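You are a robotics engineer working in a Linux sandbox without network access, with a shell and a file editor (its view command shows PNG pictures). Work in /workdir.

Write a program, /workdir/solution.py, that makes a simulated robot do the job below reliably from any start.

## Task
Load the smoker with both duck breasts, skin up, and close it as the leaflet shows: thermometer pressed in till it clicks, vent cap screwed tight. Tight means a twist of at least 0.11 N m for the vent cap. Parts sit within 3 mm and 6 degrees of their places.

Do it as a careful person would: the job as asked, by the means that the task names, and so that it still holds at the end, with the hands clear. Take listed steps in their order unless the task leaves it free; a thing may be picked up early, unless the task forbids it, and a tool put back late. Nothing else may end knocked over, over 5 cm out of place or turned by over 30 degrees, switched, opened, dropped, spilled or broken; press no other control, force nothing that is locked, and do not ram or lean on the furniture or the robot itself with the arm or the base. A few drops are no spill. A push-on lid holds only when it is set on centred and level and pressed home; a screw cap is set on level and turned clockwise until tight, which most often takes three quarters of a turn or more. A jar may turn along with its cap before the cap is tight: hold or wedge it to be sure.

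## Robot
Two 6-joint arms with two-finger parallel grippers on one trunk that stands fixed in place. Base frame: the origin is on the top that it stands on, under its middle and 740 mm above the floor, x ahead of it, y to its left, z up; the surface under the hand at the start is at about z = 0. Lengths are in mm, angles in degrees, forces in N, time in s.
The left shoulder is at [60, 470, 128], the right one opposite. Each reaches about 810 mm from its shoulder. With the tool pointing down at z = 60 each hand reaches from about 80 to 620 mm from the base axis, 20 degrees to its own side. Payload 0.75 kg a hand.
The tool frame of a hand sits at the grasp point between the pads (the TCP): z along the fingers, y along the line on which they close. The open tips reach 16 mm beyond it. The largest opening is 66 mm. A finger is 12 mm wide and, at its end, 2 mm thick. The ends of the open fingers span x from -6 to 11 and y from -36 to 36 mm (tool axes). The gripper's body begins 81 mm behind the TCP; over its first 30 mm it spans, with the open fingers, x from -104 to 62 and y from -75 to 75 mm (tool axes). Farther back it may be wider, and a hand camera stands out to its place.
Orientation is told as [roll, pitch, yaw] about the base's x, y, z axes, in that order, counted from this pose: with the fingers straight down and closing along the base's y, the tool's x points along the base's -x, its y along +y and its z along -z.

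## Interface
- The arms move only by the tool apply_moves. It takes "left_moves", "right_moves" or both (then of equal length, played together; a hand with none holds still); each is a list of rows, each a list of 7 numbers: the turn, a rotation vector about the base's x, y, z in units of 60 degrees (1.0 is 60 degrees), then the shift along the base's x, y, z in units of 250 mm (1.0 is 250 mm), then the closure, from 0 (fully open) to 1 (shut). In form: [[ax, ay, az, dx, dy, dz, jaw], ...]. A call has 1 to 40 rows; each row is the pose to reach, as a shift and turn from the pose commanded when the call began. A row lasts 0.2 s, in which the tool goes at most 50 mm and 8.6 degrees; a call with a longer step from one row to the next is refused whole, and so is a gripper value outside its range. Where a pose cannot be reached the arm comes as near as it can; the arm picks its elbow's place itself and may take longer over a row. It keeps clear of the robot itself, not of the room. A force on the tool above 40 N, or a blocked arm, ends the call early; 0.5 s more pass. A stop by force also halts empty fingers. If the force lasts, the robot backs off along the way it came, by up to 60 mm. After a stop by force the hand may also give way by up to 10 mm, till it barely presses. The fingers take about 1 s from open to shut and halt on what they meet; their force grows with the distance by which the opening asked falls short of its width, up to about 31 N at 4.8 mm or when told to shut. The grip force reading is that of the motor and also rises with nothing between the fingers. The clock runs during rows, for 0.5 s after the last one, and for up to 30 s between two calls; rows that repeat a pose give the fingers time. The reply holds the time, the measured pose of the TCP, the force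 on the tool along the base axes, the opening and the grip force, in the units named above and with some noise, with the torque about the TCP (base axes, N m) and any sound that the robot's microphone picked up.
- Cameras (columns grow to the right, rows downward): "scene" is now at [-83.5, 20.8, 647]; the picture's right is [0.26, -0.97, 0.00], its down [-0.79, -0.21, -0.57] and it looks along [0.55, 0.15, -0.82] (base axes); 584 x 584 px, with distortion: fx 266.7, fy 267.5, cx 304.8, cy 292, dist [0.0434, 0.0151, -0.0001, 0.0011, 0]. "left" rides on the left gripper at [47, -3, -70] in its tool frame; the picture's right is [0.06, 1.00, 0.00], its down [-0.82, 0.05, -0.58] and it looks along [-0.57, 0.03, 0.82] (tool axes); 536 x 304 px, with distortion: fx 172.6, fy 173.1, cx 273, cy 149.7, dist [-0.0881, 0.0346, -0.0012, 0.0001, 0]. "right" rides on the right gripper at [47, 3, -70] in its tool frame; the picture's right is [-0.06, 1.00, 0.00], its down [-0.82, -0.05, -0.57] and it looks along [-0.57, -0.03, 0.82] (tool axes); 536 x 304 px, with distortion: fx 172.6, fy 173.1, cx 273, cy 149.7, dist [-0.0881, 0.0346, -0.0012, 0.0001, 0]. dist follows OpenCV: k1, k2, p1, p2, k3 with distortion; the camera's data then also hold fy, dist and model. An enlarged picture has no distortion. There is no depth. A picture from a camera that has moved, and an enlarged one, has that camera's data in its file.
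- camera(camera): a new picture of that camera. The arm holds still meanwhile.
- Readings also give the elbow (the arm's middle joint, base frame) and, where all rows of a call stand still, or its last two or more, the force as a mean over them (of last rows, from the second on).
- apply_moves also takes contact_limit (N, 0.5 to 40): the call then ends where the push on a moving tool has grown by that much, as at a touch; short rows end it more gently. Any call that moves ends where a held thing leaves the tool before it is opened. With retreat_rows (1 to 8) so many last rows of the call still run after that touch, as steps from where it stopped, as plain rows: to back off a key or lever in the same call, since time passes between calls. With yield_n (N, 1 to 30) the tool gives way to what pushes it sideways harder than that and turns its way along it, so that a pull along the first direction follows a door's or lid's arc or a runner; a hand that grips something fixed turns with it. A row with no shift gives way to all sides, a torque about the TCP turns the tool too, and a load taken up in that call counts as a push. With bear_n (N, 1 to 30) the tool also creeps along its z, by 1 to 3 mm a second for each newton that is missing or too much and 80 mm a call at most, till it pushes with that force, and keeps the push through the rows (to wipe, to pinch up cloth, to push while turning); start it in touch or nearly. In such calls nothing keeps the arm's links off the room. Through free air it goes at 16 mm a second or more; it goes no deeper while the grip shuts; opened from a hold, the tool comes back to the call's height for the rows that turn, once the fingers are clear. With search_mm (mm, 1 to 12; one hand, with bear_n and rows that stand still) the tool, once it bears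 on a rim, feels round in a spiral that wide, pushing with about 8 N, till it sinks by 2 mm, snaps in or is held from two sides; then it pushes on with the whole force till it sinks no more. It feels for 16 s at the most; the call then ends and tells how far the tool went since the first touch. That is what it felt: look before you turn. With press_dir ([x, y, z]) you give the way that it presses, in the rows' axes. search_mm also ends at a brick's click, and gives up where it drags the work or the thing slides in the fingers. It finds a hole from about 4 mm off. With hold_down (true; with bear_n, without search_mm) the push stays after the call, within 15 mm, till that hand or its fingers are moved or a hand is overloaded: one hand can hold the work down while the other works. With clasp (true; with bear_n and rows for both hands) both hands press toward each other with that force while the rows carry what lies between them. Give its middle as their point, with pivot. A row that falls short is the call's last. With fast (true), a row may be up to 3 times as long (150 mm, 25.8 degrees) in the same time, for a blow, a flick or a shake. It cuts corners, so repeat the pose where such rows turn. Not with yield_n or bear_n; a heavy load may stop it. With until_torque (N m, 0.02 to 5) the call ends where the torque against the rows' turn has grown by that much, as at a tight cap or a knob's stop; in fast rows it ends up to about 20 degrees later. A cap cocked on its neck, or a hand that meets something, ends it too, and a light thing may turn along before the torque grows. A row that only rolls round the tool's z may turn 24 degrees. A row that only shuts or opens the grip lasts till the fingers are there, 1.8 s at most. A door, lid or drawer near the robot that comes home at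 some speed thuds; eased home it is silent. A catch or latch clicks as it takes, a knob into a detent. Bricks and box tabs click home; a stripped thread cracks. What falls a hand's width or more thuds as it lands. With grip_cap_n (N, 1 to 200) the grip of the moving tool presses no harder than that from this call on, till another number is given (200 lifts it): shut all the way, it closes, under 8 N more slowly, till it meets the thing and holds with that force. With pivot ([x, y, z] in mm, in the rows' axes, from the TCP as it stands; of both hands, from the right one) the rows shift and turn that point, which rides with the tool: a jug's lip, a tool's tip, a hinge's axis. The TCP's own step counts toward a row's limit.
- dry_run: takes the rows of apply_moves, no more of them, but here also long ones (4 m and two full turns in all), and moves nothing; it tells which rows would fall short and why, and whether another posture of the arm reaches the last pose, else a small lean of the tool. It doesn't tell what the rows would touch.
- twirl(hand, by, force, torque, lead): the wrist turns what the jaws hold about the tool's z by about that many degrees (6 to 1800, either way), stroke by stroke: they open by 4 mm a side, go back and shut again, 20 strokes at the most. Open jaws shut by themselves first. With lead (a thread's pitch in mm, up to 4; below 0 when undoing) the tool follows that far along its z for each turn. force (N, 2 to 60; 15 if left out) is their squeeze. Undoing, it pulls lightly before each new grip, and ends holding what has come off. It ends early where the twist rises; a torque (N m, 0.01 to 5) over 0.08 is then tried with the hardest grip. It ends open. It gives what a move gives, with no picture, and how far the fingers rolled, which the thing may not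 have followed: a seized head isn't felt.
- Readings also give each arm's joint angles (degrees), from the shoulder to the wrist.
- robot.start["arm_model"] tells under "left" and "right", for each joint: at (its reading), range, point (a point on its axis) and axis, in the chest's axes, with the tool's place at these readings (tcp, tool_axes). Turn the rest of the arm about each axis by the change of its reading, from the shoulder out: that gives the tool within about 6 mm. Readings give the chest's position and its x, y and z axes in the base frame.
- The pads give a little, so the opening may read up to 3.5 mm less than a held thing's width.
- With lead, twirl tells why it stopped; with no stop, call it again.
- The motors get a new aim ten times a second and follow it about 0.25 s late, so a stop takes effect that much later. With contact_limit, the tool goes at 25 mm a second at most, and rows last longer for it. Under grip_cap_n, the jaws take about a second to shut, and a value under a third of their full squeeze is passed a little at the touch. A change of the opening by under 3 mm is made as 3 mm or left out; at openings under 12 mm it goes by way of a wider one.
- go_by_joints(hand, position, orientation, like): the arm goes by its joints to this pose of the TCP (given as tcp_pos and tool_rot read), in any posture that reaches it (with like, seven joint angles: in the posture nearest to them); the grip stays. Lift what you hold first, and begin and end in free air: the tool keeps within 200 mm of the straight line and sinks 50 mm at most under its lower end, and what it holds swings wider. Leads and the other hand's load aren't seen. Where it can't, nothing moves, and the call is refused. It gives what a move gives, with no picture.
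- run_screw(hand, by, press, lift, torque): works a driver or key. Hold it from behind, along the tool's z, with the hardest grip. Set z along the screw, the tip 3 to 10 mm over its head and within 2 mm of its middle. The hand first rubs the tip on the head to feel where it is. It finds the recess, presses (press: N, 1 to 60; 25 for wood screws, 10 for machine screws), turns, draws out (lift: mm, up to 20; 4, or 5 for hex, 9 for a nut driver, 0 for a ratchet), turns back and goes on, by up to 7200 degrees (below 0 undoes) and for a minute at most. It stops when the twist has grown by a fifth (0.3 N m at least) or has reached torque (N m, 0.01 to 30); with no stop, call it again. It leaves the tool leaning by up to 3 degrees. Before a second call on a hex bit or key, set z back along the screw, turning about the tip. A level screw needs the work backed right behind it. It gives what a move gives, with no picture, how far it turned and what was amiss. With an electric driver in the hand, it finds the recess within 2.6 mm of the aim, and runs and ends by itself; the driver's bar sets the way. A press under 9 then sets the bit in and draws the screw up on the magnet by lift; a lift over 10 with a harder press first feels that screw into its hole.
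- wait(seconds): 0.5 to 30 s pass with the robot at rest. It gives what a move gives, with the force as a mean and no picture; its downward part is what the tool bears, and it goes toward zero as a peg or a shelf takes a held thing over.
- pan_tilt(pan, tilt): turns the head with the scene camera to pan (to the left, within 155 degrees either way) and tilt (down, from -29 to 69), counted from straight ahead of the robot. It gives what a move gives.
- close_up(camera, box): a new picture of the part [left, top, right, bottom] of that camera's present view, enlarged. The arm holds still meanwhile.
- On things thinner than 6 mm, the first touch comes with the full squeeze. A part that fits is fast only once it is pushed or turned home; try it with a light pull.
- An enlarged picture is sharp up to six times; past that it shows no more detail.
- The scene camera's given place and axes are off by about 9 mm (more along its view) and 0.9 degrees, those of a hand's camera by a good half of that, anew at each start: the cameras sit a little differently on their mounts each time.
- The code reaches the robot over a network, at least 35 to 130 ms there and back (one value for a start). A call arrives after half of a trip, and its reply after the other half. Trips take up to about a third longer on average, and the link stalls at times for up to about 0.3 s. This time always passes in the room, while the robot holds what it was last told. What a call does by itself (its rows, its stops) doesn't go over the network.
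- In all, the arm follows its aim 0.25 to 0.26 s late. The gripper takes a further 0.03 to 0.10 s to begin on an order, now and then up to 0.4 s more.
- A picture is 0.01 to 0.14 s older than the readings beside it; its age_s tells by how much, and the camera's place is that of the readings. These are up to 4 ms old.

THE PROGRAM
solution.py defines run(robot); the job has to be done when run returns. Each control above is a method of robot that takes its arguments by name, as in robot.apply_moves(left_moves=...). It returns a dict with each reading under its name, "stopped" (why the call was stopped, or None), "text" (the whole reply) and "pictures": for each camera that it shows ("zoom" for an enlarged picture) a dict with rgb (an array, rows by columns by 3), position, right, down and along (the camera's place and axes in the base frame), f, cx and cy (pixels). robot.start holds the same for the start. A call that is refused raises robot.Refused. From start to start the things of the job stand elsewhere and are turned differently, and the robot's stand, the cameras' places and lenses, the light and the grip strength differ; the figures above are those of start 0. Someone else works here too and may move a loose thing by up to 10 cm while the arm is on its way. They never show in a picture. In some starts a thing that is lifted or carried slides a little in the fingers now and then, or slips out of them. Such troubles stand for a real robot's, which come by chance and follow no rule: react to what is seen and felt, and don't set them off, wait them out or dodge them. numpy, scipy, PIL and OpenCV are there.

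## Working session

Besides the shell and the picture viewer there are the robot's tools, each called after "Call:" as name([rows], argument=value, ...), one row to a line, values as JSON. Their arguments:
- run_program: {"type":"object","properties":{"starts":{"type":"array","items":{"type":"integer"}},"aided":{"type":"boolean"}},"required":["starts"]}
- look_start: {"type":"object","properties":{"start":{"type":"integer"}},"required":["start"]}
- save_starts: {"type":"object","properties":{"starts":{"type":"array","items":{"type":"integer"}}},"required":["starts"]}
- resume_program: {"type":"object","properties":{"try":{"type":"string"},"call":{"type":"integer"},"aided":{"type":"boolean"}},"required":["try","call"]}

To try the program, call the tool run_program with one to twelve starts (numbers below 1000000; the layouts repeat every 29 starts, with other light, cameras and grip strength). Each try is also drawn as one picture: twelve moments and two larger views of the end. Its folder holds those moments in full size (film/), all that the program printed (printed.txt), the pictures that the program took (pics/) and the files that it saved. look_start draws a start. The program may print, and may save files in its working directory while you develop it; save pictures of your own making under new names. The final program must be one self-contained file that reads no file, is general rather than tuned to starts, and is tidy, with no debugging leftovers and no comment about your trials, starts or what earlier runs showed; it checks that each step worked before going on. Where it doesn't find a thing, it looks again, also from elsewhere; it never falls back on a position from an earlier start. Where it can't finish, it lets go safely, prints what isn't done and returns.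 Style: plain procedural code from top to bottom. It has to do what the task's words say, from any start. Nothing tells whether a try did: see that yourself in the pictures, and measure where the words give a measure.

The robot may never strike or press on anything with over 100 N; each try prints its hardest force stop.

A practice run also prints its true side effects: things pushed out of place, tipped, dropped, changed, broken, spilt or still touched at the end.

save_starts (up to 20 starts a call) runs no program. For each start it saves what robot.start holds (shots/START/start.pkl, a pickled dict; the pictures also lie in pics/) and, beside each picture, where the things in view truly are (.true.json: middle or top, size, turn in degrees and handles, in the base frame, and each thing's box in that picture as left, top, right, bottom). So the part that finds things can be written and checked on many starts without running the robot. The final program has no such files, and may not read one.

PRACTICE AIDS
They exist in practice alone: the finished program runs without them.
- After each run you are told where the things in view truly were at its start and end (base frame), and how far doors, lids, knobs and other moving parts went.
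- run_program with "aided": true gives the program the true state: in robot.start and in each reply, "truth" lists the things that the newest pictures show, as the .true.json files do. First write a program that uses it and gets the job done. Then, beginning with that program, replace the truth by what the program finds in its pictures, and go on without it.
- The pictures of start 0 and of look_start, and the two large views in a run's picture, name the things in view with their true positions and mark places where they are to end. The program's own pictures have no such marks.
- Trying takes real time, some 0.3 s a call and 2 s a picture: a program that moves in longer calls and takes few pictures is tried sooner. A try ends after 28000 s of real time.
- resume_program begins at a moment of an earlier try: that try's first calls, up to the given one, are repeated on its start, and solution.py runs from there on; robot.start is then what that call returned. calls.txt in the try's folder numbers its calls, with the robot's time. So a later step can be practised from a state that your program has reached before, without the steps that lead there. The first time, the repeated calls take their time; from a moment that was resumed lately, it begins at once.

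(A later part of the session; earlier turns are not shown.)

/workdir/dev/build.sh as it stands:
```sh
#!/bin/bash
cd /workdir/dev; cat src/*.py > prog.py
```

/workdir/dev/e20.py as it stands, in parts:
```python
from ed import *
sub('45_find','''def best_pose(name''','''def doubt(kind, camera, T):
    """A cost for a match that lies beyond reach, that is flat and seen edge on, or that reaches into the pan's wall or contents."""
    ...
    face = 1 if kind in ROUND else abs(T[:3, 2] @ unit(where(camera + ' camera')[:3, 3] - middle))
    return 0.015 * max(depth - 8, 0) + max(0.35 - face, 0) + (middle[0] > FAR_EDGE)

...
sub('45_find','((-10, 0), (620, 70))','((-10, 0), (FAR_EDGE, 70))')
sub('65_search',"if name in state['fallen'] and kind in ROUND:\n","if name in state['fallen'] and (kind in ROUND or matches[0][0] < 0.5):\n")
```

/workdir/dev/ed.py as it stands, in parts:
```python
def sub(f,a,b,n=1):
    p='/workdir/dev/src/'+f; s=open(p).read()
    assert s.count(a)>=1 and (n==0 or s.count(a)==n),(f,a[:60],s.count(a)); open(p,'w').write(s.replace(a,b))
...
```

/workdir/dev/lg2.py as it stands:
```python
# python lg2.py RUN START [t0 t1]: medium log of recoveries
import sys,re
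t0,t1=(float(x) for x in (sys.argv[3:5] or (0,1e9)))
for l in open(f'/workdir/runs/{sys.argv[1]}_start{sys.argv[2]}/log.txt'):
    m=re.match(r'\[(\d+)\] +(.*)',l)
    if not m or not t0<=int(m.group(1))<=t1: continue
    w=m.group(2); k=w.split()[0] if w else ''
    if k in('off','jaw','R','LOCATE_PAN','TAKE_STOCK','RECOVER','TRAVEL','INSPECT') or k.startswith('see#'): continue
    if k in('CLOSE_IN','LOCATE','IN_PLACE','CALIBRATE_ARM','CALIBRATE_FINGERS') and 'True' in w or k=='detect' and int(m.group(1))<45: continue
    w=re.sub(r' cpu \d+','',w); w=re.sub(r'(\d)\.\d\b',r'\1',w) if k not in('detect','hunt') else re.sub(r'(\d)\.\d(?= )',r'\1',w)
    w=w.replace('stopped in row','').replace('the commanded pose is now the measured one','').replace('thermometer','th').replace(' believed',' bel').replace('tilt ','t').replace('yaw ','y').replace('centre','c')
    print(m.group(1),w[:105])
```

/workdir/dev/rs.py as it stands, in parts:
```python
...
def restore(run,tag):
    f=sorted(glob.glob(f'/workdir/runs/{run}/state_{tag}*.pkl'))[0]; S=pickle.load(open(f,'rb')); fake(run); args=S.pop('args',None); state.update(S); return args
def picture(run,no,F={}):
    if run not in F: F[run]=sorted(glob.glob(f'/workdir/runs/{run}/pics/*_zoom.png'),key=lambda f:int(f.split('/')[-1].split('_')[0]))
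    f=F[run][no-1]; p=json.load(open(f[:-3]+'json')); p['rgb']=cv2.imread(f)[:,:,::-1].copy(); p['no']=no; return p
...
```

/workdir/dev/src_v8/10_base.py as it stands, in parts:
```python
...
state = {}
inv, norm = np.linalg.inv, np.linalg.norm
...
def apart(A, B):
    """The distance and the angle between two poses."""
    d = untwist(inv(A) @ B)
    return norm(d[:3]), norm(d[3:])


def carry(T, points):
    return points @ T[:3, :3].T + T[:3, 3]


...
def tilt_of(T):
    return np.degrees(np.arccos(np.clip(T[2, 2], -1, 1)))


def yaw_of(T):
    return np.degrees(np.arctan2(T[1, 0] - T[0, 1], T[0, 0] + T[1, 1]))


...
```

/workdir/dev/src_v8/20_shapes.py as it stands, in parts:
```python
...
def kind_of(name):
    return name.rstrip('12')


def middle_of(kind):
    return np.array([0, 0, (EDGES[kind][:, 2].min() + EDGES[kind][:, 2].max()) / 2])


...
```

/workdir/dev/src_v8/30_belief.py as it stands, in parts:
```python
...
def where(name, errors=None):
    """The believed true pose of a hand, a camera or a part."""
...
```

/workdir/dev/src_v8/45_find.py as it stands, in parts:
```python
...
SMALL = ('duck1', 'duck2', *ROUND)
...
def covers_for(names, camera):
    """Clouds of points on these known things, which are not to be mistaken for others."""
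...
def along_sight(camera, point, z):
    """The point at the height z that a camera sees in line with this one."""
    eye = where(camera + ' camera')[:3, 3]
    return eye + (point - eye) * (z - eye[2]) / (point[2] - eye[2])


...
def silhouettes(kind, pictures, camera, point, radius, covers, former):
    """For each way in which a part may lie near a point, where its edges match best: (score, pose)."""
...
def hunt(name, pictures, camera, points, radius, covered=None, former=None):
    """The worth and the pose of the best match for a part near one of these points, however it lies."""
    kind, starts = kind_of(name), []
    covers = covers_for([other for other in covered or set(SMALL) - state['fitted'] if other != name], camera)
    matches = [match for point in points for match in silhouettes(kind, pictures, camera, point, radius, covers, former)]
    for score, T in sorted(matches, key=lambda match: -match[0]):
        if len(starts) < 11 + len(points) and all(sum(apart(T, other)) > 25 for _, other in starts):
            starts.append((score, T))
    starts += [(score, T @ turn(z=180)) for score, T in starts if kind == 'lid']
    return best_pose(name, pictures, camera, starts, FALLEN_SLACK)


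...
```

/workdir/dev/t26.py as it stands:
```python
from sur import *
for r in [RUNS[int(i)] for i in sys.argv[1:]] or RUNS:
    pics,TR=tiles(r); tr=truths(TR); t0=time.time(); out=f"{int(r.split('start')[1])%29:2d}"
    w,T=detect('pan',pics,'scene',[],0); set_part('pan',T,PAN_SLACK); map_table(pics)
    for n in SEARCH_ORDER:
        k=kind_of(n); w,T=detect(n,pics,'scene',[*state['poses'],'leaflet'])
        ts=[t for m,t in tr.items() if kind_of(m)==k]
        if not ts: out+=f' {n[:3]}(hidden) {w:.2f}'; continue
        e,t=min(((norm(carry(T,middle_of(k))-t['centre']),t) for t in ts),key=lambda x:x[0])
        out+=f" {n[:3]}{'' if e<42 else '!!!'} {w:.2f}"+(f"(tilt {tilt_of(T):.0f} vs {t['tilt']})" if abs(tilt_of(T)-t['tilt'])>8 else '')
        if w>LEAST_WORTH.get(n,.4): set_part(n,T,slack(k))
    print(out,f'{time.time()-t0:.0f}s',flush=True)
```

```bash
cd /workdir/dev; mkdir -p /tmp/old && cp prog.py off.py rs.py mont.py t22.py /tmp/old/; sed -i "s/'45_find'/'45_find.py'/; s/'65_search'/'65_search.py'/" e20.py; python e20.py && ./build.sh && time python t27.py | tail -2; (cd /tmp/old; python t22.py '027_*' '028_*' '029_*' '030_*' > /tmp/t22_old.txt 2>&1 &) ; timeout 540 python t22.py '027_*' '028_*' '029_*' '030_*' > /tmp/t22_new.txt 2>&1; paste -d'\n' /tmp/t22_old.txt /tmp/t22_new.txt | cut -c1-110
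```

```text
true 0.29 [269.2 -47.6 102.6] yaw -132 tilt 19 [-0.3 -0.2  0.9]
0.47685596562722815 [256.1 -55.8 106.2]
291 cup true tilt 0 BEST 0.77 e6 t0 | 0.77/6 0.27/6 0.77/6 0.75/6 | blob [59, 13] 8s
291 cup true tilt 0 BEST 0.77 e6 t0 | 0.77/6 0.27/6 0.77/6 0.75/6 | blob [59, 13] 8s
291 cup true tilt 0 BEST 0.75 e5 t1 | 0.75/5 0.24/65 0.74/5 0.75/5 | blob [86, 20] 10s
291 cup true tilt 0 BEST 0.75 e5 t1 | 0.75/5 0.24/65 0.74/5 0.75/5 | blob [86, 20] 7s
291 puck true tilt 90 BEST 0.38 e3 t86 | 0.38/3 0.38/3 0.32/79 0.35/75 0.34/75 0.36/12 | blob [27, 69, 72, 120
291 puck true tilt 90 BEST 0.38 e3 t86 | 0.38/3 0.38/3 0.32/79 0.35/75 0.34/75 0.36/12 | blob [27, 69, 72, 120
291 tray true tilt 0 BEST 0.70 e4 t4 | 0.70/4 0.42/235 | blob [230, 178, 129, 102, 100] 26s
291 tray true tilt 0 BEST 0.70 e4 t4 | 0.70/4 0.32/235 | blob [230, 178, 129, 102, 100] 29s
292 rack true tilt 0 BEST 0.61 e8 t1 | 0.61/8 0.31/400 | blob [327, 257, 107, 107, 45] 19s
292 rack true tilt 0 BEST 0.61 e8 t1 | 0.61/8 0.31/400 | blob [327, 257, 107, 107, 45] 22s
292 duck1 true tilt 12 BEST 0.59 e3 t13 | 0.59/3 0.43/267 | blob [240, 238, 36, 23, 38] 20s
292 duck1 true tilt 12 BEST 0.59 e3 t13 | 0.59/3 0.43/267 | blob [240, 238, 36, 23, 38] 18s
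292 duck2 true tilt 0 BEST 0.57 e3 t7 | 0.57/3 0.48/3 | blob [260, 90, 52, 48, 27] 16s
292 duck2 true tilt 0 BEST 0.41 e161 t2 | 0.27/77 0.41/161 | blob [260, 90, 52, 48, 27] 16s
292 duck2 true tilt 0 BEST 0.56 e3 t7 | 0.56/3 0.50/3 | blob [261, 90, 52, 45, 29] 16s
292 duck2 true tilt 0 BEST 0.65 e3 t2 | 0.65/3 0.40/3 | blob [261, 90, 52, 45, 29] 17s
293 lid true tilt 0 BEST 0.77 e4 t1 | 0.77/4 0.33/356 | blob [86, 98, 129, 96, 10] 19s
293 lid true tilt 0 BEST 0.77 e4 t1 | 0.77/4 0.33/356 | blob [86, 98, 129, 96, 10] 21s
293 therm true tilt 61 BEST 0.59 e4 t63 | 0.59/4 0.08/203 -0.05/206 0.07/212 0.06/223 0.00/207 0.59/585 | blob
293 therm true tilt 61 BEST 0.59 e4 t63 | 0.59/4 0.08/203 -0.05/206 0.07/212 0.06/223 0.00/207 0.59/585 | blob
293 therm true tilt 62 BEST 0.57 e570 t5 | -0.01/356 0.07/141 -0.03/109 0.03/142 0.50/5 -0.00/145 0.57/570 | b
293 therm true tilt 62 BEST 0.57 e570 t5 | 0.27/405 0.07/141 -0.03/109 0.03/142 0.50/5 -0.00/145 0.57/570 | bl
293 cap true tilt 90 BEST 0.54 e2 t87 | 0.54/2 0.53/2 -0.10/177 0.27/337 | blob [3, 187] 7s
293 cap true tilt 90 BEST 0.54 e2 t87 | 0.54/2 0.53/2 -0.10/177 0.27/337 | blob [3, 187] 7s
294 cup true tilt 0 BEST 0.71 e0 t0 | 0.71/0 0.45/242 | blob [] 4s
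294 cup true tilt 0 BEST 0.71 e0 t0 | 0.71/0 0.45/242 | blob [] 4s
294 cup true tilt 12 BEST 0.73 e2 t11 | 0.73/2 0.08/34 0.71/2 0.71/2 | blob [76, 8] 6s
294 cup true tilt 12 BEST 0.73 e2 t11 | 0.73/2 0.08/34 0.71/2 0.71/2 | blob [76, 8] 6s
294 puck true tilt 0 BEST 0.63 e2 t1 | 0.63/2 0.63/3 0.36/26 0.15/41 0.55/3 | blob [1, 82, 122] 5s
294 puck true tilt 0 BEST 0.63 e2 t1 | 0.63/2 0.63/3 0.36/26 0.15/41 0.55/3 | blob [1, 82, 122] 5s
294 puck true tilt 0 BEST 0.66 e2 t0 | 0.65/2 0.33/27 0.65/2 -0.24/53 0.66/2 0.57/2 | blob [90, 12, 137, 44] 6
294 puck true tilt 0 BEST 0.66 e2 t0 | 0.65/2 0.33/27 0.65/2 -0.24/53 0.66/2 0.57/2 | blob [90, 12, 137, 44] 6
294 puck true tilt 0 BEST 0.65 e2 t0 | 0.65/2 0.29/24 0.65/2 -0.07/202 0.65/2 0.56/2 | blob [89, 13, 132, 43] 
294 puck true tilt 0 BEST 0.65 e2 t0 | 0.65/2 0.29/24 0.65/2 -0.07/202 0.65/2 0.56/2 | blob [89, 13, 132, 43] 
294 tray true tilt 0 BEST 0.66 e1 t0 | 0.66/1 0.58/421 | blob [132, 318, 422, 86, 87] 16s
294 tray true tilt 0 BEST 0.66 e1 t0 | 0.66/1 0.58/421 | blob [132, 318, 422, 86, 87] 17s
295 rack true tilt 46 BEST 0.67 e5 t47 | 0.67/5 0.36/136 | blob [46, 364, 10, 289, 126] 21s
295 rack true tilt 46 BEST 0.67 e5 t47 | 0.67/5 0.36/136 | blob [46, 364, 10, 289, 126] 22s
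295 duck1 true tilt 0 BEST 0.73 e5 t3 | 0.73/5 0.40/173 | blob [54] 9s
295 duck1 true tilt 0 BEST 0.73 e5 t3 | 0.73/5 0.40/173 | blob [54] 9s
295 duck1 true tilt 0 BEST 0.67 e4 t4 | 0.67/4 0.52/4 | blob [233, 29, 183, 50, 188] 15s
295 duck1 true tilt 0 BEST 0.67 e4 t4 | 0.67/4 0.39/190 | blob [233, 29, 183, 50, 188] 16s
295 duck2 true tilt 0 BEST 0.69 e2 t6 | 0.69/2 0.39/88 | blob [76, 37, 26, 51] 20s
295 duck2 true tilt 0 BEST 0.69 e2 t6 | 0.69/2 0.39/88 | blob [76, 37, 26, 51] 21s
295 duck2 true tilt 0 BEST 0.59 e2 t9 | 0.59/2 0.39/87 | blob [88, 17, 42, 55] 17s
295 duck2 true tilt 0 BEST 0.63 e3 t4 | 0.63/3 0.39/87 | blob [88, 17, 42, 55] 17s
297 cup true tilt 0 BEST 0.78 e6 t1 | 0.78/6 0.32/118 0.78/6 0.75/6 | blob [126, 3] 9s
297 cup true tilt 0 BEST 0.78 e6 t1 | 0.78/6 0.32/118 0.78/6 0.75/6 | blob [126, 3] 7s
297 cup true tilt 0 BEST 0.78 e6 t1 | 0.78/6 0.32/120 0.78/6 0.75/6 | blob [128, 3] 7s
297 cup true tilt 0 BEST 0.78 e6 t1 | 0.78/6 0.32/120 0.78/6 0.75/6 | blob [128, 3] 6s
297 puck true tilt 0 BEST 0.65 e4 t0 | 0.65/4 0.65/4 0.55/3 | blob [21] 4s
297 puck true tilt 0 BEST 0.65 e4 t0 | 0.65/4 0.65/4 0.55/3 | blob [21] 4s
297 puck true tilt 0 BEST 0.67 e5 t0 | 0.67/5 0.67/5 0.67/5 0.55/4 | blob [22, 34] 5s
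297 puck true tilt 0 BEST 0.67 e5 t0 | 0.67/5 0.67/5 0.67/5 0.55/4 | blob [22, 34] 4s
297 tray true tilt 0 BEST 0.74 e2 t1 | 0.74/2 0.43/384 | blob [403, 300, 98, 126, 93] 19s
297 tray true tilt 0 BEST 0.74 e2 t1 | 0.74/2 0.43/384 | blob [403, 300, 98, 126, 93] 20s
298 rack true tilt 15 BEST 0.65 e11 t15 | 0.65/11 0.30/258 | blob [85, 177, 481, 131, 17] 23s
298 rack true tilt 15 BEST 0.65 e11 t15 | 0.65/11 0.30/258 | blob [85, 177, 481, 131, 17] 23s
298 duck1 true tilt 173 BEST 0.60 e7 t168 | 0.60/7 0.45/205 | blob [97, 42, 114, 31, 29] 18s
298 duck1 true tilt 173 BEST 0.67 e6 t174 | 0.67/6 0.45/205 | blob [97, 42, 114, 31, 29] 17s
298 duck1 true tilt 173 BEST 0.70 e6 t6 | 0.70/6 0.70/6 | blob [103, 42, 112, 34, 48] 16s
298 duck1 true tilt 173 BEST 0.70 e6 t7 | 0.70/6 0.70/6 | blob [103, 42, 112, 34, 48] 18s
298 duck2 true tilt 0 BEST 0.78 e1 t2 | 0.78/1 0.46/112 | blob [150, 51, 27, 114, 150] 16s
298 duck2 true tilt 0 BEST 0.78 e1 t2 | 0.78/1 0.46/112 | blob [150, 51, 27, 114, 150] 17s
298 duck2 true tilt 17 BEST 0.56 e2 t15 | 0.56/2 0.46/112 | blob [234, 36, 260, 203, 29] 19s
298 duck2 true tilt 17 BEST 0.56 e2 t15 | 0.56/2 0.46/112 | blob [234, 36, 260, 203, 29] 19s
299 lid true tilt 0 BEST 0.77 e6 t0 | 0.77/6 0.21/315 | blob [100, 16, 90, 143, 105] 21s
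299 lid true tilt 0 BEST 0.77 e6 t0 | 0.77/6 0.21/315 | blob [100, 16, 90, 143, 105] 21s
300 cup true tilt 171 BEST 0.63 e5 t176 | 0.62/5 0.32/214 0.63/5 0.40/5 | blob [191, 1] 8s
300 cup true tilt 171 BEST 0.63 e5 t176 | 0.62/5 0.32/214 0.63/5 0.40/5 | blob [191, 1] 8s
300 cup true tilt 172 BEST 0.63 e5 t177 | 0.63/5 0.33/210 0.59/5 0.37/7 | blob [186, 2] 7s
300 cup true tilt 172 BEST 0.63 e5 t177 | 0.63/5 0.33/210 0.59/5 0.37/7 | blob [186, 2] 7s
300 puck true tilt 180 BEST 0.61 e6 t2 | 0.61/6 0.61/6 0.03/129 0.57/6 | blob [17, 123] 6s
300 puck true tilt 180 BEST 0.61 e6 t2 | 0.61/6 0.61/6 0.03/129 0.57/6 | blob [17, 123] 5s
300 puck true tilt 90 BEST 0.53 e6 t90 | 0.53/6 0.01/221 0.52/6 0.17/58 | blob [217, 5] 5s
300 puck true tilt 90 BEST 0.53 e6 t90 | 0.53/6 0.01/221 0.52/6 0.17/58 | blob [217, 5] 5s
300 tray true tilt 5 BEST 0.77 e5 t4 | 0.77/5 0.46/199 | blob [111, 110, 98, 63, 340] 26s
300 tray true tilt 5 BEST 0.77 e5 t4 | 0.77/5 0.46/199 | blob [111, 110, 98, 63, 340] 26s
301 rack true tilt 26 BEST 0.52 e2 t26 | 0.52/2 0.38/157 | blob [39, 15, 222, 567, 243] 23s

real	0m30.825s
user	0m30.653s
sys	0m0.224s
```

```bash
cd /workdir/dev; pkill -f t22.py; ls ../runs/027_start292/state_hunt_duck2*; cat > t28.py <<'E'
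from rs import *
run,tag=sys.argv[1:3]
n,nos,cam,pt,rad,former=restore(run,tag); pics=[picture(run,k) for k in nos]; before=[picture(run,k) for k in former]; k=kind_of(n); pt=np.atleast_2d(pt)
print(pt,rad,where('pan')[:3,3],yaw_of(where('pan')),state['fitted'])
covers=covers_for([o for o in set(SMALL)-state['fitted'] if o!=n],cam)
M=sorted(silhouettes(k,pics,cam,pt[0],rad,covers,before),key=lambda m:-m[0])
for s,T in M[:22]: print('%.2f %.2f'%(s,doubt(k,cam,T)),carry(T,middle_of(k)),'yaw %.0f tilt %.0f'%(yaw_of(T),tilt_of(T)))
E
for t in $(ls ../runs/027_start292/state_hunt_duck2* | sed 's/.*state_//; s/.pkl//' | sort -t_ -k4 -n| head -3); do grep -A12 "hunt duck2 scene #${t##*_} " ../runs/027_start292/log.txt | grep "hunt\|TRUE"|cut -c1-130; done
```

```text
../runs/027_start292/state_hunt_duck2_scene_307.pkl
../runs/027_start292/state_hunt_duck2_scene_329.pkl
[676]   hunt duck2 scene #307 0.58 334.9 -8.7 71.9 yaw 39 tilt 7
[676] TRUE duck1 85.0 -73.0 94.0 yaw 129 tilt 0 centre 313.0 -11.0 107.0 | believed 84.3 -59.2 76.7 tilt 6
[676] TRUE duck2 166.0 -16.0 6.0 yaw -20 tilt 12 centre 370.0 -92.0 19.0 | believed 84.3 -59.2 76.7 tilt 6
[736]   hunt duck2 scene #329 0.57 335.4 -8.0 72.1 yaw 38 tilt 7
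[736] TRUE duck1 84.0 -73.0 94.0 yaw 128 tilt 0 centre 313.0 -10.0 107.0 | believed 83.8 -59.1 77.2 tilt 6
[736] TRUE duck2 166.0 -16.0 6.0 yaw -20 tilt 12 centre 370.0 -92.0 19.0 | believed 83.8 -59.1 77.2 tilt 6
```

```bash
cd /workdir/dev; cat >> t28.py <<'E'
_bp=P.best_pose
def bp(n,pics,cam,starts,spread):
    for s,T in starts:
        w,U=_bp(n,pics,cam,[(s,T)],spread); print('start %.2f'%s,carry(T,middle_of(k)),'yaw %.0f tilt %.0f'%(yaw_of(T),tilt_of(T)),'-> %.2f'%w,*([carry(U,middle_of(k)),'yaw %.0f tilt %.0f d %.2f'%(yaw_of(U),tilt_of(U),doubt(k,cam,U))] if U is not None else []))
    return 0,None
P.best_pose=bp; hunt(n,pics,cam,pt,rad,former=before)
E
python t28.py 027_start292 hunt_duck2_scene_307 & python t28.py 032_start425 hunt_duck2_scene_35 > /tmp/b.txt 2>&1; wait; tail -14 /tmp/b.txt
```

```text
[[321.3  20.9  71.4]] 150 [388.7  75.9   0.1] -89.37472089930456 {'rack', 'tray'}
0.49 0.11 [269.2  14.   49.4] yaw 118 tilt 48
0.48 0.11 [269.3   9.4  49.5] yaw 129 tilt 48
0.47 0.11 [252.5   8.9  81.4] yaw 118 tilt 48
0.47 0.16 [269.7   9.4  48.9] yaw 96 tilt 49
0.47 0.17 [286.    7.6  40.4] yaw 52 tilt 35
0.46 0.16 [269.2  11.7  49.5] yaw 107 tilt 48
0.46 0.16 [249.7  13.1  81.5] yaw 107 tilt 48
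0.46 0.11 [249.9   8.8  81.5] yaw 129 tilt 48
0.45 0.16 [253.    4.5  80.9] yaw 96 tilt 48
0.45 0.17 [275.6   7.3  48.1] yaw 107 tilt 48
0.45 0.09 [339.3  -9.2  72.6] yaw 41 tilt 2
0.45 0.06 [278.1  12.1  48.3] yaw 140 tilt 46
0.45 0.08 [280.6   7.4  40.1] yaw 63 tilt 37
0.45 0.11 [232.8  10.3 113.4] yaw 118 tilt 48
0.45 0.04 [269.2  11.7  49.4] yaw 140 tilt 47
0.44 0.16 [230.3  12.2 113.5] yaw 107 tilt 48
0.44 0.13 [282.8   9.9  40.9] yaw 63 tilt 36
0.44 0.04 [272.2  11.8  49. ] yaw 129 tilt 47
0.44 0.11 [255.9   6.8  80.1] yaw 107 tilt 48
0.44 0.00 [268.6   7.2  72.4] yaw 52 tilt 35
0.44 0.31 [365.2  -7.1  38.1] yaw 31 tilt 45
0.44 0.04 [257.9   9.1  81. ] yaw 129 tilt 47
start 0.44 [268.6   7.2  72.4] yaw 52 tilt 35 -> 0.21 [268.6  12.7  70.6] yaw 53 tilt 32 d 0.01
start 0.44 [258.1  13.5  80.3] yaw 140 tilt 46 -> 0.27 [257.7  14.   78.4] yaw 141 tilt 45 d 0.00
start 0.42 [263.2   4.8  81.1] yaw 161 tilt 46 -> 0.22 [267.6  -6.3  79.6] yaw 160 tilt 55 d 0.00
start 0.42 [263.5   4.8  72.1] yaw 63 tilt 37 -> 0.20 [263.6  11.8  72.3] yaw 62 tilt 36 d 0.00
start 0.42 [248.5   4.5 104.4] yaw 52 tilt 35 -> 0.13 [252.4  -0.6 108.5] yaw 49 tilt 42 d 0.00
start 0.41 [248.2   4.5 104.9] yaw 74 tilt 36 -> 0.06 [250.2   5.  106.5] yaw 74 tilt 41 d 0.04
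start 0.41 [240.7  12.7 112.3] yaw 140 tilt 46 -> 0.19 [238.6  11.  108.4] yaw 139 tilt 47 d 0.02
start 0.41 [258.7  11.3  79.5] yaw 52 tilt 46 -> 0.20 [260.9  21.8  80.2] yaw 52 tilt 43 d 0.00
start 0.41 [274.9   7.3  49.4] yaw 151 tilt 47 -> 0.23 [275.1  12.2  49.3] yaw 149 tilt 45 d 0.00
start 0.40 [272.2  11.8  49. ] yaw 129 tilt 47 -> 0.13 [275.7   4.   50.4] yaw 129 tilt 51 d 0.12
start 0.40 [243.    4.4 113.1] yaw 161 tilt 46 -> 0.25 [248.7  -7.3 114. ] yaw 162 tilt 55 d 0.00
start 0.39 [265.4  11.6  72.9] yaw 85 tilt 37 -> 0.05 [270.6  12.6  75. ] yaw 85 tilt 43 d 0.12
0.23 0.09 [425.8  -8.9 133.2] yaw 155 tilt 31
0.23 0.11 [529.9 -45.1  40.9] yaw 37 tilt 31
start 0.22 [534.6  94.3  27.1] yaw 22 tilt 24 -> 0.33 [539.   89.4  33. ] yaw 22 tilt 26 d 0.00
start 0.22 [517.3 -29.9  56.2] yaw 4 tilt 19 -> 0.24 [514.8 -31.5  54.2] yaw 4 tilt 17 d 0.00
start 0.22 [503.6  87.   59.1] yaw 22 tilt 24 -> 0.32 [504.   96.9  59.8] yaw 22 tilt 23 d 0.00
start 0.21 [472.5  80.1  91.1] yaw 22 tilt 23 -> 0.30 [473.4  79.1  91.5] yaw 22 tilt 24 d 0.00
start 0.21 [517.9 -77.8  56.2] yaw 3 tilt 20 -> 0.32 [514.9 -86.   53.4] yaw 3 tilt 19 d 0.00
start 0.21 [538.3 -36.9  35.6] yaw 163 tilt 21 -> 0.22 [536.9 -46.3  36. ] yaw 166 tilt 24 d 0.00
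start 0.21 [507.3 -29.9  58.6] yaw 175 tilt 19 -> 0.24 [506.5 -37.5  58.9] yaw 175 tilt 19 d 0.00
start 0.21 [549.7 -82.1  24.2] yaw 3 tilt 20 -> 0.33 [546.4 -88.4  20.6] yaw 3 tilt 19 d 0.00
start 0.21 [474.5  65.   90.6] yaw -180 tilt 19 -> 0.33 [473.6  61.2  88.6] yaw -179 tilt 22 d 0.00
start 0.21 [535.7  88.8  26.6] yaw -179 tilt 19 -> 0.35 [535.   88.9  25.4] yaw -179 tilt 21 d 0.00
start 0.21 [442.9  63.9 122.6] yaw -180 tilt 19 -> 0.28 [443.5  55.3 123.9] yaw -179 tilt 18 d 0.00
start 0.21 [505.6 -52.9  81.4] yaw 40 tilt 39 -> 0.16 [500.9 -58.7  79.5] yaw 37 tilt 39 d 0.00
```

```bash
cd /workdir/dev; cat > e21.py <<'E'
from ed import *
sub('45_find.py','max(0.35 - face, 0)','max(0.5 - face, 0)')
sub('45_find.py','''        if len(starts) < 11 + len(points) and all(sum(apart(T, other)) > 25 for _, other in starts):
            starts.append((score, T))
''','''        alike = [other for _, other in starts if norm(along_sight(camera, T[:3, 3], other[2, 3]) - other[:3, 3]) < 30]
        if len(alike) < 8 and all(sum(apart(T, other)) > 25 for other in alike):
            starts.append((score, T))
        if len(starts) > 15 + len(points):
            break
''')
E
python e21.py; ./build.sh; sed -i "s/before=\[picture(run,k)/before=[picture(run.replace('032','031'),k)/; s/M\[:22\]/M[:0]/" t28.py; python t28.py 027_start292 hunt_duck2_scene_307 & python t28.py 032_start425 hunt_duck2_scene_35 > /tmp/b.txt 2>&1; wait; cat /tmp/b.txt
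```

```text
[[321.3  20.9  71.4]] 150 [388.7  75.9   0.1] -89.37472089930456 {'rack', 'tray'}
start 0.43 [268.6   7.2  72.4] yaw 52 tilt 35 -> 0.20 [268.6  12.7  70.6] yaw 53 tilt 32 d 0.01
start 0.42 [263.2   4.8  81.1] yaw 161 tilt 46 -> 0.19 [267.9  -5.7  82.7] yaw 164 tilt 55 d 0.06
start 0.41 [248.5   4.5 104.4] yaw 52 tilt 35 -> -0.02 [252.4  -0.6 108.6] yaw 49 tilt 42 d 0.14
start 0.40 [243.    4.4 113.1] yaw 161 tilt 46 -> 0.16 [248.8  -7.3 114. ] yaw 162 tilt 55 d 0.08
start 0.40 [283.3   7.6  49.1] yaw 161 tilt 46 -> 0.07 [286.8  -3.8  47.3] yaw 161 tilt 54 d 0.15
start 0.39 [318.1 -11.1 104.6] yaw 41 tilt 3 -> 0.64 [318.6  -9.1 101.4] yaw 41 tilt 2 d 0.00
start 0.39 [261.9   9.2  78.6] yaw 41 tilt 44 -> 0.12 [264.1  24.9  75.1] yaw 45 tilt 43 d 0.04
start 0.38 [306.5  -6.5 116.1] yaw 52 tilt 9 -> 0.48 [306.1  -9.  118.1] yaw 45 tilt 5 d 0.00
start 0.38 [257.2   0.4  95. ] yaw 52 tilt 24 -> 0.17 [258.1   2.3  93.1] yaw 53 tilt 26 d 0.00
start 0.37 [289.1  -3.9  49.4] yaw 0 tilt 45 -> 0.17 [293.2  -7.7  50.8] yaw 0 tilt 51 d 0.08
start 0.37 [291.6  -6.7 125.1] yaw 52 tilt 21 -> 0.43 [294.3  -9.2 133.9] yaw 47 tilt 8 d 0.00
start 0.36 [320.4  -2.2  93.6] yaw 52 tilt 20 -> 0.39 [319.   -6.4  98.2] yaw 46 tilt 9 d 0.00
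start 0.36 [281.8  -4.3 145.4] yaw -2 tilt 46 -> 0.36 [281.9  -6.2 146.8] yaw 1 tilt 45 d 0.00
start 0.36 [339.3  -9.2  72.6] yaw 41 tilt 2 -> 0.51 [333.8  -8.9  81.2] yaw 39 tilt 7 d 0.06
start 0.36 [274.8 -12.6  80.5] yaw 31 tilt 14 -> 0.18 [275.7 -12.1  77.3] yaw 31 tilt 18 d 0.00
start 0.35 [279.4 -10.6 145.4] yaw 169 tilt 46 -> 0.30 [280.5 -14.5 146.1] yaw 171 tilt 48 d 0.01
start 0.35 [265.3  20.5  72.6] yaw 129 tilt 36 -> 0.09 [263.6  21.3  70.7] yaw 130 tilt 39 d 0.10
[[272.  -80.   71.4]] 150 [302.   27.2  -0. ] -89.64687623233795 {'puck', 'tray', 'rack', 'duck1', 'cup'}
start 0.47 [272.5 -59.6  87. ] yaw 54 tilt 32 -> 0.43 [270.  -56.   95.7] yaw 54 tilt 21 d 0.00
start 0.45 [257.5 -52.1 114.8] yaw 55 tilt 20 -> 0.48 [258.3 -53.4 115. ] yaw 56 tilt 20 d 0.00
start 0.45 [261.7 -51.8  95.4] yaw 66 tilt 32 -> 0.36 [260.7 -54.2 104.7] yaw 58 tilt 26 d 0.00
start 0.44 [244.7 -50.8 127.4] yaw 66 tilt 32 -> 0.44 [245.1 -51.4 136.4] yaw 59 tilt 24 d 0.00
start 0.44 [280.4 -55.9  78.3] yaw 55 tilt 9 -> 0.48 [278.8 -56.5  82. ] yaw 52 tilt 16 d 0.01
start 0.39 [277.1 -59.5  88.2] yaw 44 tilt 20 -> 0.48 [279.5 -56.9  80.8] yaw 51 tilt 18 d 0.00
start 0.38 [268.8 -52.5  88.1] yaw 55 tilt 21 -> 0.44 [268.1 -54.9  99.2] yaw 54 tilt 18 d 0.00
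start 0.36 [274.  -52.9  84.1] yaw 55 tilt 12 -> 0.27 [274.1 -54.   81.7] yaw 55 tilt 7 d 0.00
start 0.33 [ 212.1 -201.    35.6] yaw 154 tilt 42 -> 0.18 [ 210.4 -203.4   34.3] yaw 154 tilt 43 d 0.02
start 0.31 [ 221.8 -208.7   20.9] yaw 3 tilt 27 -> 0.18 [ 220.2 -210.6   20.6] yaw 2 tilt 26 d 0.00
start 0.31 [269.6 -54.8 112.3] yaw 54 tilt 45 -> 0.26 [265.6 -54.6 110.1] yaw 50 tilt 45 d 0.00
start 0.30 [ 196.9 -192.9   67.6] yaw 153 tilt 42 -> 0.17 [ 195.8 -195.7   65.6] yaw 153 tilt 44 d 0.03
start 0.30 [ 206.6 -200.5   52.9] yaw 3 tilt 27 -> 0.19 [ 205.7 -202.7   52.7] yaw 2 tilt 26 d 0.00
start 0.29 [ 214.9 -207.    24.2] yaw -8 tilt 40 -> 0.18 [ 212.2 -209.9   23.7] yaw -9 tilt 40 d 0.06
start 0.29 [ 220.6 -207.9   23.4] yaw 164 tilt 30 -> 0.19 [ 218.9 -211.7   23.3] yaw 165 tilt 31 d 0.00
start 0.29 [276.  -67.1 103.4] yaw 43 tilt 43 -> 0.26 [276.9 -67.4 103.2] yaw 43 tilt 39 d 0.00
start 0.29 [246.5 -40.3  98.1] yaw 56 tilt 33 -> 0.37 [249.4 -42.9 104.4] yaw 58 tilt 27 d 0.00
```

```bash
cd /workdir; printf "import sys; sys.path.insert(0,'/workdir/dev')\nfrom exp15 import run\n" > solution.py
```

```text
(no output)
```

Call:
resume_program(try="031_start425", call=323, aided=true)

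```text
start 425: the program ran to its end; ended at 429 s after 130 calls; force stops 0; side effects: none; picture: runs/033_start425/film.png
truly, at the start (base frame, mm): smoker pan middle [308.0, 20.0, 47.0], turned -90.0 degrees; steel cup middle [219.0, 259.0, 17.0], turned 131.0 degrees; oak chip puck middle [332.0, 210.0, 19.0], turned -97.0 degrees; drip tray middle [285.0, 428.0, 20.0], turned -90.0 degrees; wire rack middle [451.0, 413.0, 37.0], turned -89.0 degrees; duck breast middle [209.0, -202.0, 20.0], turned 7.0 degrees; duck breast middle [280.0, -355.0, 22.0], turned -93.0 degrees; smoker lid middle [490.0, -325.0, 29.0], turned 175.0 degrees; dial thermometer middle [263.0, -430.0, 35.0], turned -90.0 degrees; vent cap middle [282.0, -173.0, 18.0], turned 92.0 degrees; duck board middle [373.0, -310.0, 22.0], turned -90.0 degrees; smoker leaflet middle [646.0, 36.0, 133.0], turned -89.0 degrees; rack board middle [364.0, 367.0, 5.0], turned -89.0 degrees
truly, at the end (base frame, mm): smoker pan middle [308.0, 20.0, 47.0], turned -90.0 degrees; drip tray middle [309.0, 21.0, 41.0], turned -90.0 degrees; wire rack middle [309.0, 20.0, 62.0], turned -90.0 degrees; duck breast middle [308.0, 70.0, 75.0], turned 92.0 degrees; duck breast middle [309.0, -28.0, 75.0], turned -90.0 degrees; smoker lid middle [490.0, -325.0, 29.0], turned 175.0 degrees; dial thermometer middle [263.0, -430.0, 35.0], turned -90.0 degrees; vent cap middle [282.0, -173.0, 18.0], turned 92.0 degrees; blue tea towel middle [324.0, -589.0, 27.0], its own corners [[218.0, -520.0, 1.0], [353.0, -593.0, 1.0], [464.0, -575.0, 4.0], [229.0, -560.0, 38.0]], 15% lying open; rack board middle [364.0, 367.0, 5.0], turned -89.0 degrees; duck board middle [373.0, -310.0, 22.0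], turned -90.0 degrees
```

```bash
cd /workdir/dev; cp sol_031.py ../solution.py; python lg2.py 033 425 300 9999 | head -60
```

```text
300 detect pan scene #9 0.45 299 23 -17 y90 t1
300 detect lid scene #9 0.73 487 -318 7 y176 t0
300 detect cap scene #9 0.73 279 -167 3 y-0 t1
300 detect th scene #9 0.50 263 -428 3 y0 t2
300 detect holder scene #9 0.18 438 -612 8 y-0 t0
313 CALIBRATE_ARM left False
323 CALIBRATE_ARM left False
328 detect duck2 scene #35 0.31 417 -618 11 y5 t5
328 hunt duck2 scene #35 0.52 272 -58 80 y53 t17
328 detect duck2 scene #35 0.41 286 97 61 y84 t3
328 TRUE duck1 81 -36 92 y142 t21 c 272 -61 105 | bel 84 -33 85 t17
328 TRUE duck2 49 0 62 y1 t0 c 308 -29 75 | bel 84 -33 85 t17
351 PLAN duck2 none
362 detect duck2 scene #50 0.32 414 -619 12 y5 t5
362 hunt duck2 scene #50 0.45 259 -57 103 y55 t20
362 detect duck2 scene #50 0.39 289 96 61 y84 t3
362 TRUE duck1 81 -36 92 y142 t21 c 272 -61 105 | bel 84 -38 93 t18
362 TRUE duck2 49 0 62 y1 t0 c 308 -29 75 | bel 84 -38 93 t18
388 PLAN duck2 left seat lean 8 -50 -0 62 -178 span 541
406 TAKE duck2 left True
406 PLAN duck2 left seat lean 7 -50 -0 62 -178 span 556
417 PUT duck2 True
427 SEATED duck2 left True
427 TRUE duck1 -50 0 62 y-178 t0 | bel -50 0 61 t0
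427 TRUE duck2 48 1 62 y0 t0 | bel -50 0 61 t0
427 INSTALL duck2 True
427 MEND? []
427 TRUE tray -1 1 30 y0 t0 | bel -0 -0 30 t0
427 TRUE rack 0 1 34 y0 t0 | bel 0 1 34 t0
427 TRUE duck1 -50 0 62 y-178 t0 | bel 48 1 62 t0
427 TRUE duck2 48 1 62 y0 t0 | bel -50 0 61 t0
427 END ['cup', 'duck1', 'duck2', 'puck', 'rack', 'tray']
```

```bash
cd /workdir/dev; cmp ../solution.py sol_031.py && echo "solution = 031"; ./build.sh; diff sol_031.py prog.py; pgrep -af "t22|t26" ; (python t26.py > /tmp/t26_new.txt 2>&1 &); timeout 560 python t22.py '027_start29[1-5]' '027_start298' '028_*' '029_*' '030_*' > /tmp/t22_new.txt 2>&1; cut -c1-52 /tmp/t22_new.txt
```

```text
solution = 031
644a645
> FAR_EDGE = 620
665c666
<     ends = np.array([(x, y, z) for x, z in ((-10, 0), (620, 70)) for y in (-680, 780)])
---
>     ends = np.array([(x, y, z) for x, z in ((-10, 0), (FAR_EDGE, 70)) for y in (-680, 780)])
789a791,801
> def doubt(kind, camera, T):
>     """A cost for a match that lies beyond reach, that is flat and seen edge on, or that reaches into the pan's wall or contents."""
>     middle, depth = carry(T, middle_of(kind)), 0
>     if kind != 'pan' and 'pan' in state['poses']:
>         heap = block(118, 80, 0, 58 if 'rack' in state['fitted'] else 33 if 'tray' in state['fitted'] else 4)
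>         wall, pan = pan_wall(shift(*middle))
>         depth = -distance(wall + [heap], carry(inv(pan) @ T, EDGES[kind][::4, :3])).min()
>     face = 1 if kind in ROUND else abs(T[:3, 2] @ unit(where(camera + ' camera')[:3, 3] - middle))
>     return 0.015 * max(depth - 8, 0) + max(0.5 - face, 0) + (middle[0] > FAR_EDGE)
> 
> 
802a815
>         worth -= doubt(kind, camera, T)
886c899,900
<     matches = [match for point in points for match in silhouettes(kind, pictures, camera, point, radius, covers, former)]
---
>     matches = [(score - doubt(kind, camera, T), T) for point in points
>                for score, T in silhouettes(kind, pictures, camera, point, radius, covers, former)]
888c902,903
<         if len(starts) < 11 + len(points) and all(sum(apart(T, other)) > 25 for _, other in starts):
---
>         alike = [other for _, other in starts if norm(along_sight(camera, T[:3, 3], other[2, 3]) - other[:3, 3]) < 30]
>         if len(alike) < 8 and all(sum(apart(T, other)) > 25 for other in alike):
889a905,906
>         if len(starts) > 15 + len(points):
>             break
897c914
<     known = cv2.erode((known & was_known & (GRID[..., 0] < 620)).astype(np.uint8), np.ones((15, 15), np.uint8))
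---
>     known = cv2.erode((known & was_known & (GRID[..., 0] < FAR_EDGE)).astype(np.uint8), np.ones((15, 15), np.uint8))
1499c1516
<         if name in state['fallen'] and kind in ROUND:
---
>         if name in state['fallen'] and (kind in ROUND or matches[0][0] < 0.5):
291 cup true tilt 0 BEST 0.77 e6 t0 | 0.77/6 0.27/6 
291 cup true tilt 0 BEST 0.75 e5 t1 | 0.75/5 0.24/65
291 puck true tilt 90 BEST 0.38 e3 t86 | 0.38/3 0.33
291 tray true tilt 0 BEST 0.69 e4 t4 | 0.69/4 0.33/2
292 rack true tilt 0 BEST 0.61 e8 t1 | 0.61/8 0.31/4
292 duck1 true tilt 12 BEST 0.59 e3 t13 | 0.59/3 0.3
292 duck2 true tilt 0 BEST 0.64 e2 t2 | 0.64/2 0.42/
292 duck2 true tilt 0 BEST 0.65 e3 t2 | 0.65/3 0.40/
293 lid true tilt 0 BEST 0.77 e4 t1 | 0.77/4 0.33/35
293 therm true tilt 61 BEST 0.59 e4 t63 | 0.59/4 0.0
293 therm true tilt 62 BEST 0.57 e570 t5 | 0.27/405 
293 cap true tilt 90 BEST 0.54 e2 t87 | 0.54/2 0.53/
294 cup true tilt 0 BEST 0.71 e0 t0 | 0.71/0 0.48/24
294 cup true tilt 12 BEST 0.73 e2 t11 | 0.73/2 0.08/
294 puck true tilt 0 BEST 0.63 e2 t1 | 0.63/2 0.63/3
294 puck true tilt 0 BEST 0.66 e2 t0 | 0.65/2 0.27/2
294 puck true tilt 0 BEST 0.65 e2 t0 | 0.65/2 0.24/2
294 tray true tilt 0 BEST 0.66 e1 t0 | 0.66/1 0.55/4
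295 rack true tilt 46 BEST 0.67 e5 t47 | 0.67/5 0.40
295 duck1 true tilt 0 BEST 0.73 e5 t3 | 0.73/5 0.42/
295 duck1 true tilt 0 BEST 0.58 e3 t6 | 0.58/3 0.39/
295 duck2 true tilt 0 BEST 0.69 e2 t6 | 0.69/2 0.39/
295 duck2 true tilt 0 BEST 0.59 e2 t9 | 0.59/2 0.39/
298 rack true tilt 15 BEST 0.65 e11 t15 | 0.65/11 0.
298 duck1 true tilt 173 BEST 0.67 e6 t174 | 0.67/6 0
298 duck1 true tilt 173 BEST 0.70 e6 t7 | 0.70/6 0.7
298 duck2 true tilt 0 BEST 0.78 e1 t2 | 0.78/1 0.45/
298 duck2 true tilt 17 BEST 0.56 e2 t15 | 0.56/2 0.4
321 cap true tilt 0 BEST 0.74 e5 t2 | 0.74/5 0.27/5 
334 tray true tilt 0 BEST 0.65 e1 t1 | 0.65/1 0.40/3
336 tray true tilt 20 BEST 0.74 e4 t14 | 0.74/4 0.56
336 cap true tilt 0 BEST 0.71 e3 t3 | 0.38/1162 -0.1
339 puck true tilt 0 BEST 0.63 e5 t2 | 0.59/6 0.63/5
Traceback (most recent call last):
  File "/workdir/dev/t22.py", line 6, in <module>
    i=next(k for k,l in enumerate(L) if f'hunt {n} s
StopIteration
```

```bash
cd /workdir/dev; timeout 300 python t22.py '029_*' '030_*' 2>&1 | cut -c1-60; sleep 5; pgrep -af t26; wc -l /tmp/t26_new.txt; grep -c '!!!' /tmp/t26_new.txt; cut -c1-150 /tmp/t26_new.txt
```

```text
Traceback (most recent call last):
  File "/workdir/dev/t22.py", line 6, in <module>
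    i=next(k for k,l in enumerate(L) if f'hunt {n} scene #{n
StopIteration
12 /tmp/t26_new.txt
1
 0 lid 0.73 tra 0.62 rac 0.59 duc 0.75 duc 0.72 cup 0.62 cap 0.80 puc 0.54 the 0.58 16s
 2 lid 0.72 tra 0.67 rac 0.60 duc 0.73 duc 0.69 cup 0.72 cap 0.66 puc 0.68 the 0.51 15s
 4 lid 0.72 tra 0.59 rac 0.60 duc 0.74 duc 0.71 cup 0.58 cap 0.76 puc 0.66 the 0.53 15s
 5 lid 0.74 tra 0.65 rac 0.64 duc 0.78 duc 0.69 cup 0.66 cap 0.62 puc 0.48 the 0.39 11s
 6 lid 0.74 tra 0.59 rac 0.64 duc 0.79 duc 0.77 cup 0.61 cap 0.71 puc 0.60 the 0.52 11s
 7 lid 0.69 tra 0.65 rac 0.64 duc 0.76 duc 0.74 cup 0.69 cap 0.79 puc 0.67 the 0.55 13s
10 lid 0.76 tra 0.76 rac 0.62 duc 0.74 duc 0.70 cup 0.69 cap 0.75 puc 0.52 the 0.50 13s
14 lid 0.72 tra 0.67 rac 0.67 duc 0.72 duc 0.69 cup 0.69 cap 0.67 puc 0.50(tilt 8 vs 19) the 0.51 12s
15 lid 0.69 tra 0.64 rac 0.66 duc 0.71 duc 0.70 cup!!! 0.22(tilt 9 vs 0) cap 0.80 puc 0.64 the 0.48 12s
17 lid 0.69 tra 0.64 rac 0.67 duc 0.78 duc 0.74 cup 0.65 cap 0.63(tilt 7 vs 30) puc 0.53 the 0.49 13s
25 lid 0.60 tra 0.63 rac 0.61 duc 0.75 duc 0.63(tilt 8 vs 0) cup 0.61 cap 0.53(tilt 25 vs 0) puc 0.58(tilt 9 vs 22) the 0.49 10s
26 lid 0.73 tra 0.66 rac 0.64 duc 0.79 duc 0.74 cup 0.67 cap 0.58 puc 0.62 the 0.49 13s
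```

```bash
cd /workdir/dev; cp sur.py t26.py /tmp/old/ 2>/dev/null; (cd /tmp/old && PYTHONPATH=/tmp/old:/workdir/dev python t26.py 8 2>&1 | tail -1 | cut -c1-150) & timeout 500 python mock.py exp12 2 9 2>&1 | tail -8; wait; cp prog.py ../solution.py; cp prog.py sol_034.py; python -m pyflakes ../solution.py 2>&1 | head; awk 'length>140' ../solution.py | wc -l; grep -n "open(\|import " ../solution.py
```

```text
ModuleNotFoundError: No module named 'cv2'
The smoker is loaded and closed.
== 2 435s 528c cpu 13 cup:l0 puc:l0 tra:l0 rac:l0 duc:l8 duc:r24 lid:r0 >170,0 lid:l0 the:r164 the:l24 >98,0 cap:r16 >110,0 cap:l8
The smoker is loaded and closed.
== 9 412s 572c cpu 15 cup:l0 puc:l0 tra:l0 rac:l0 duc:l8 duc:r16 >110,0 duc:l16 lid:r0 >170,-60 lid:l0 the:r16 >101,0 the:l16 cap:l0
python3.13: No module named pyflakes
0
7:import itertools
9:import cv2
10:import numpy as np
```

```bash
cd /tmp/old && PYTHONPATH=$PYTHONPATH:/workdir/dev python t26.py 8 2>&1 | tail -1 | cut -c1-150; cd /workdir; cmp solution.py dev/prog.py && echo "solution is the self-contained build"; ls runs | grep -c "start4[3-9][0-9]"
```

```text
15 lid 0.69 tra 0.64 rac 0.66 duc 0.71 duc 0.70 cup!!! 0.22(tilt 9 vs 0) cap 0.80 puc 0.64 the 0.48 11s
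solution is the self-contained build
0
```

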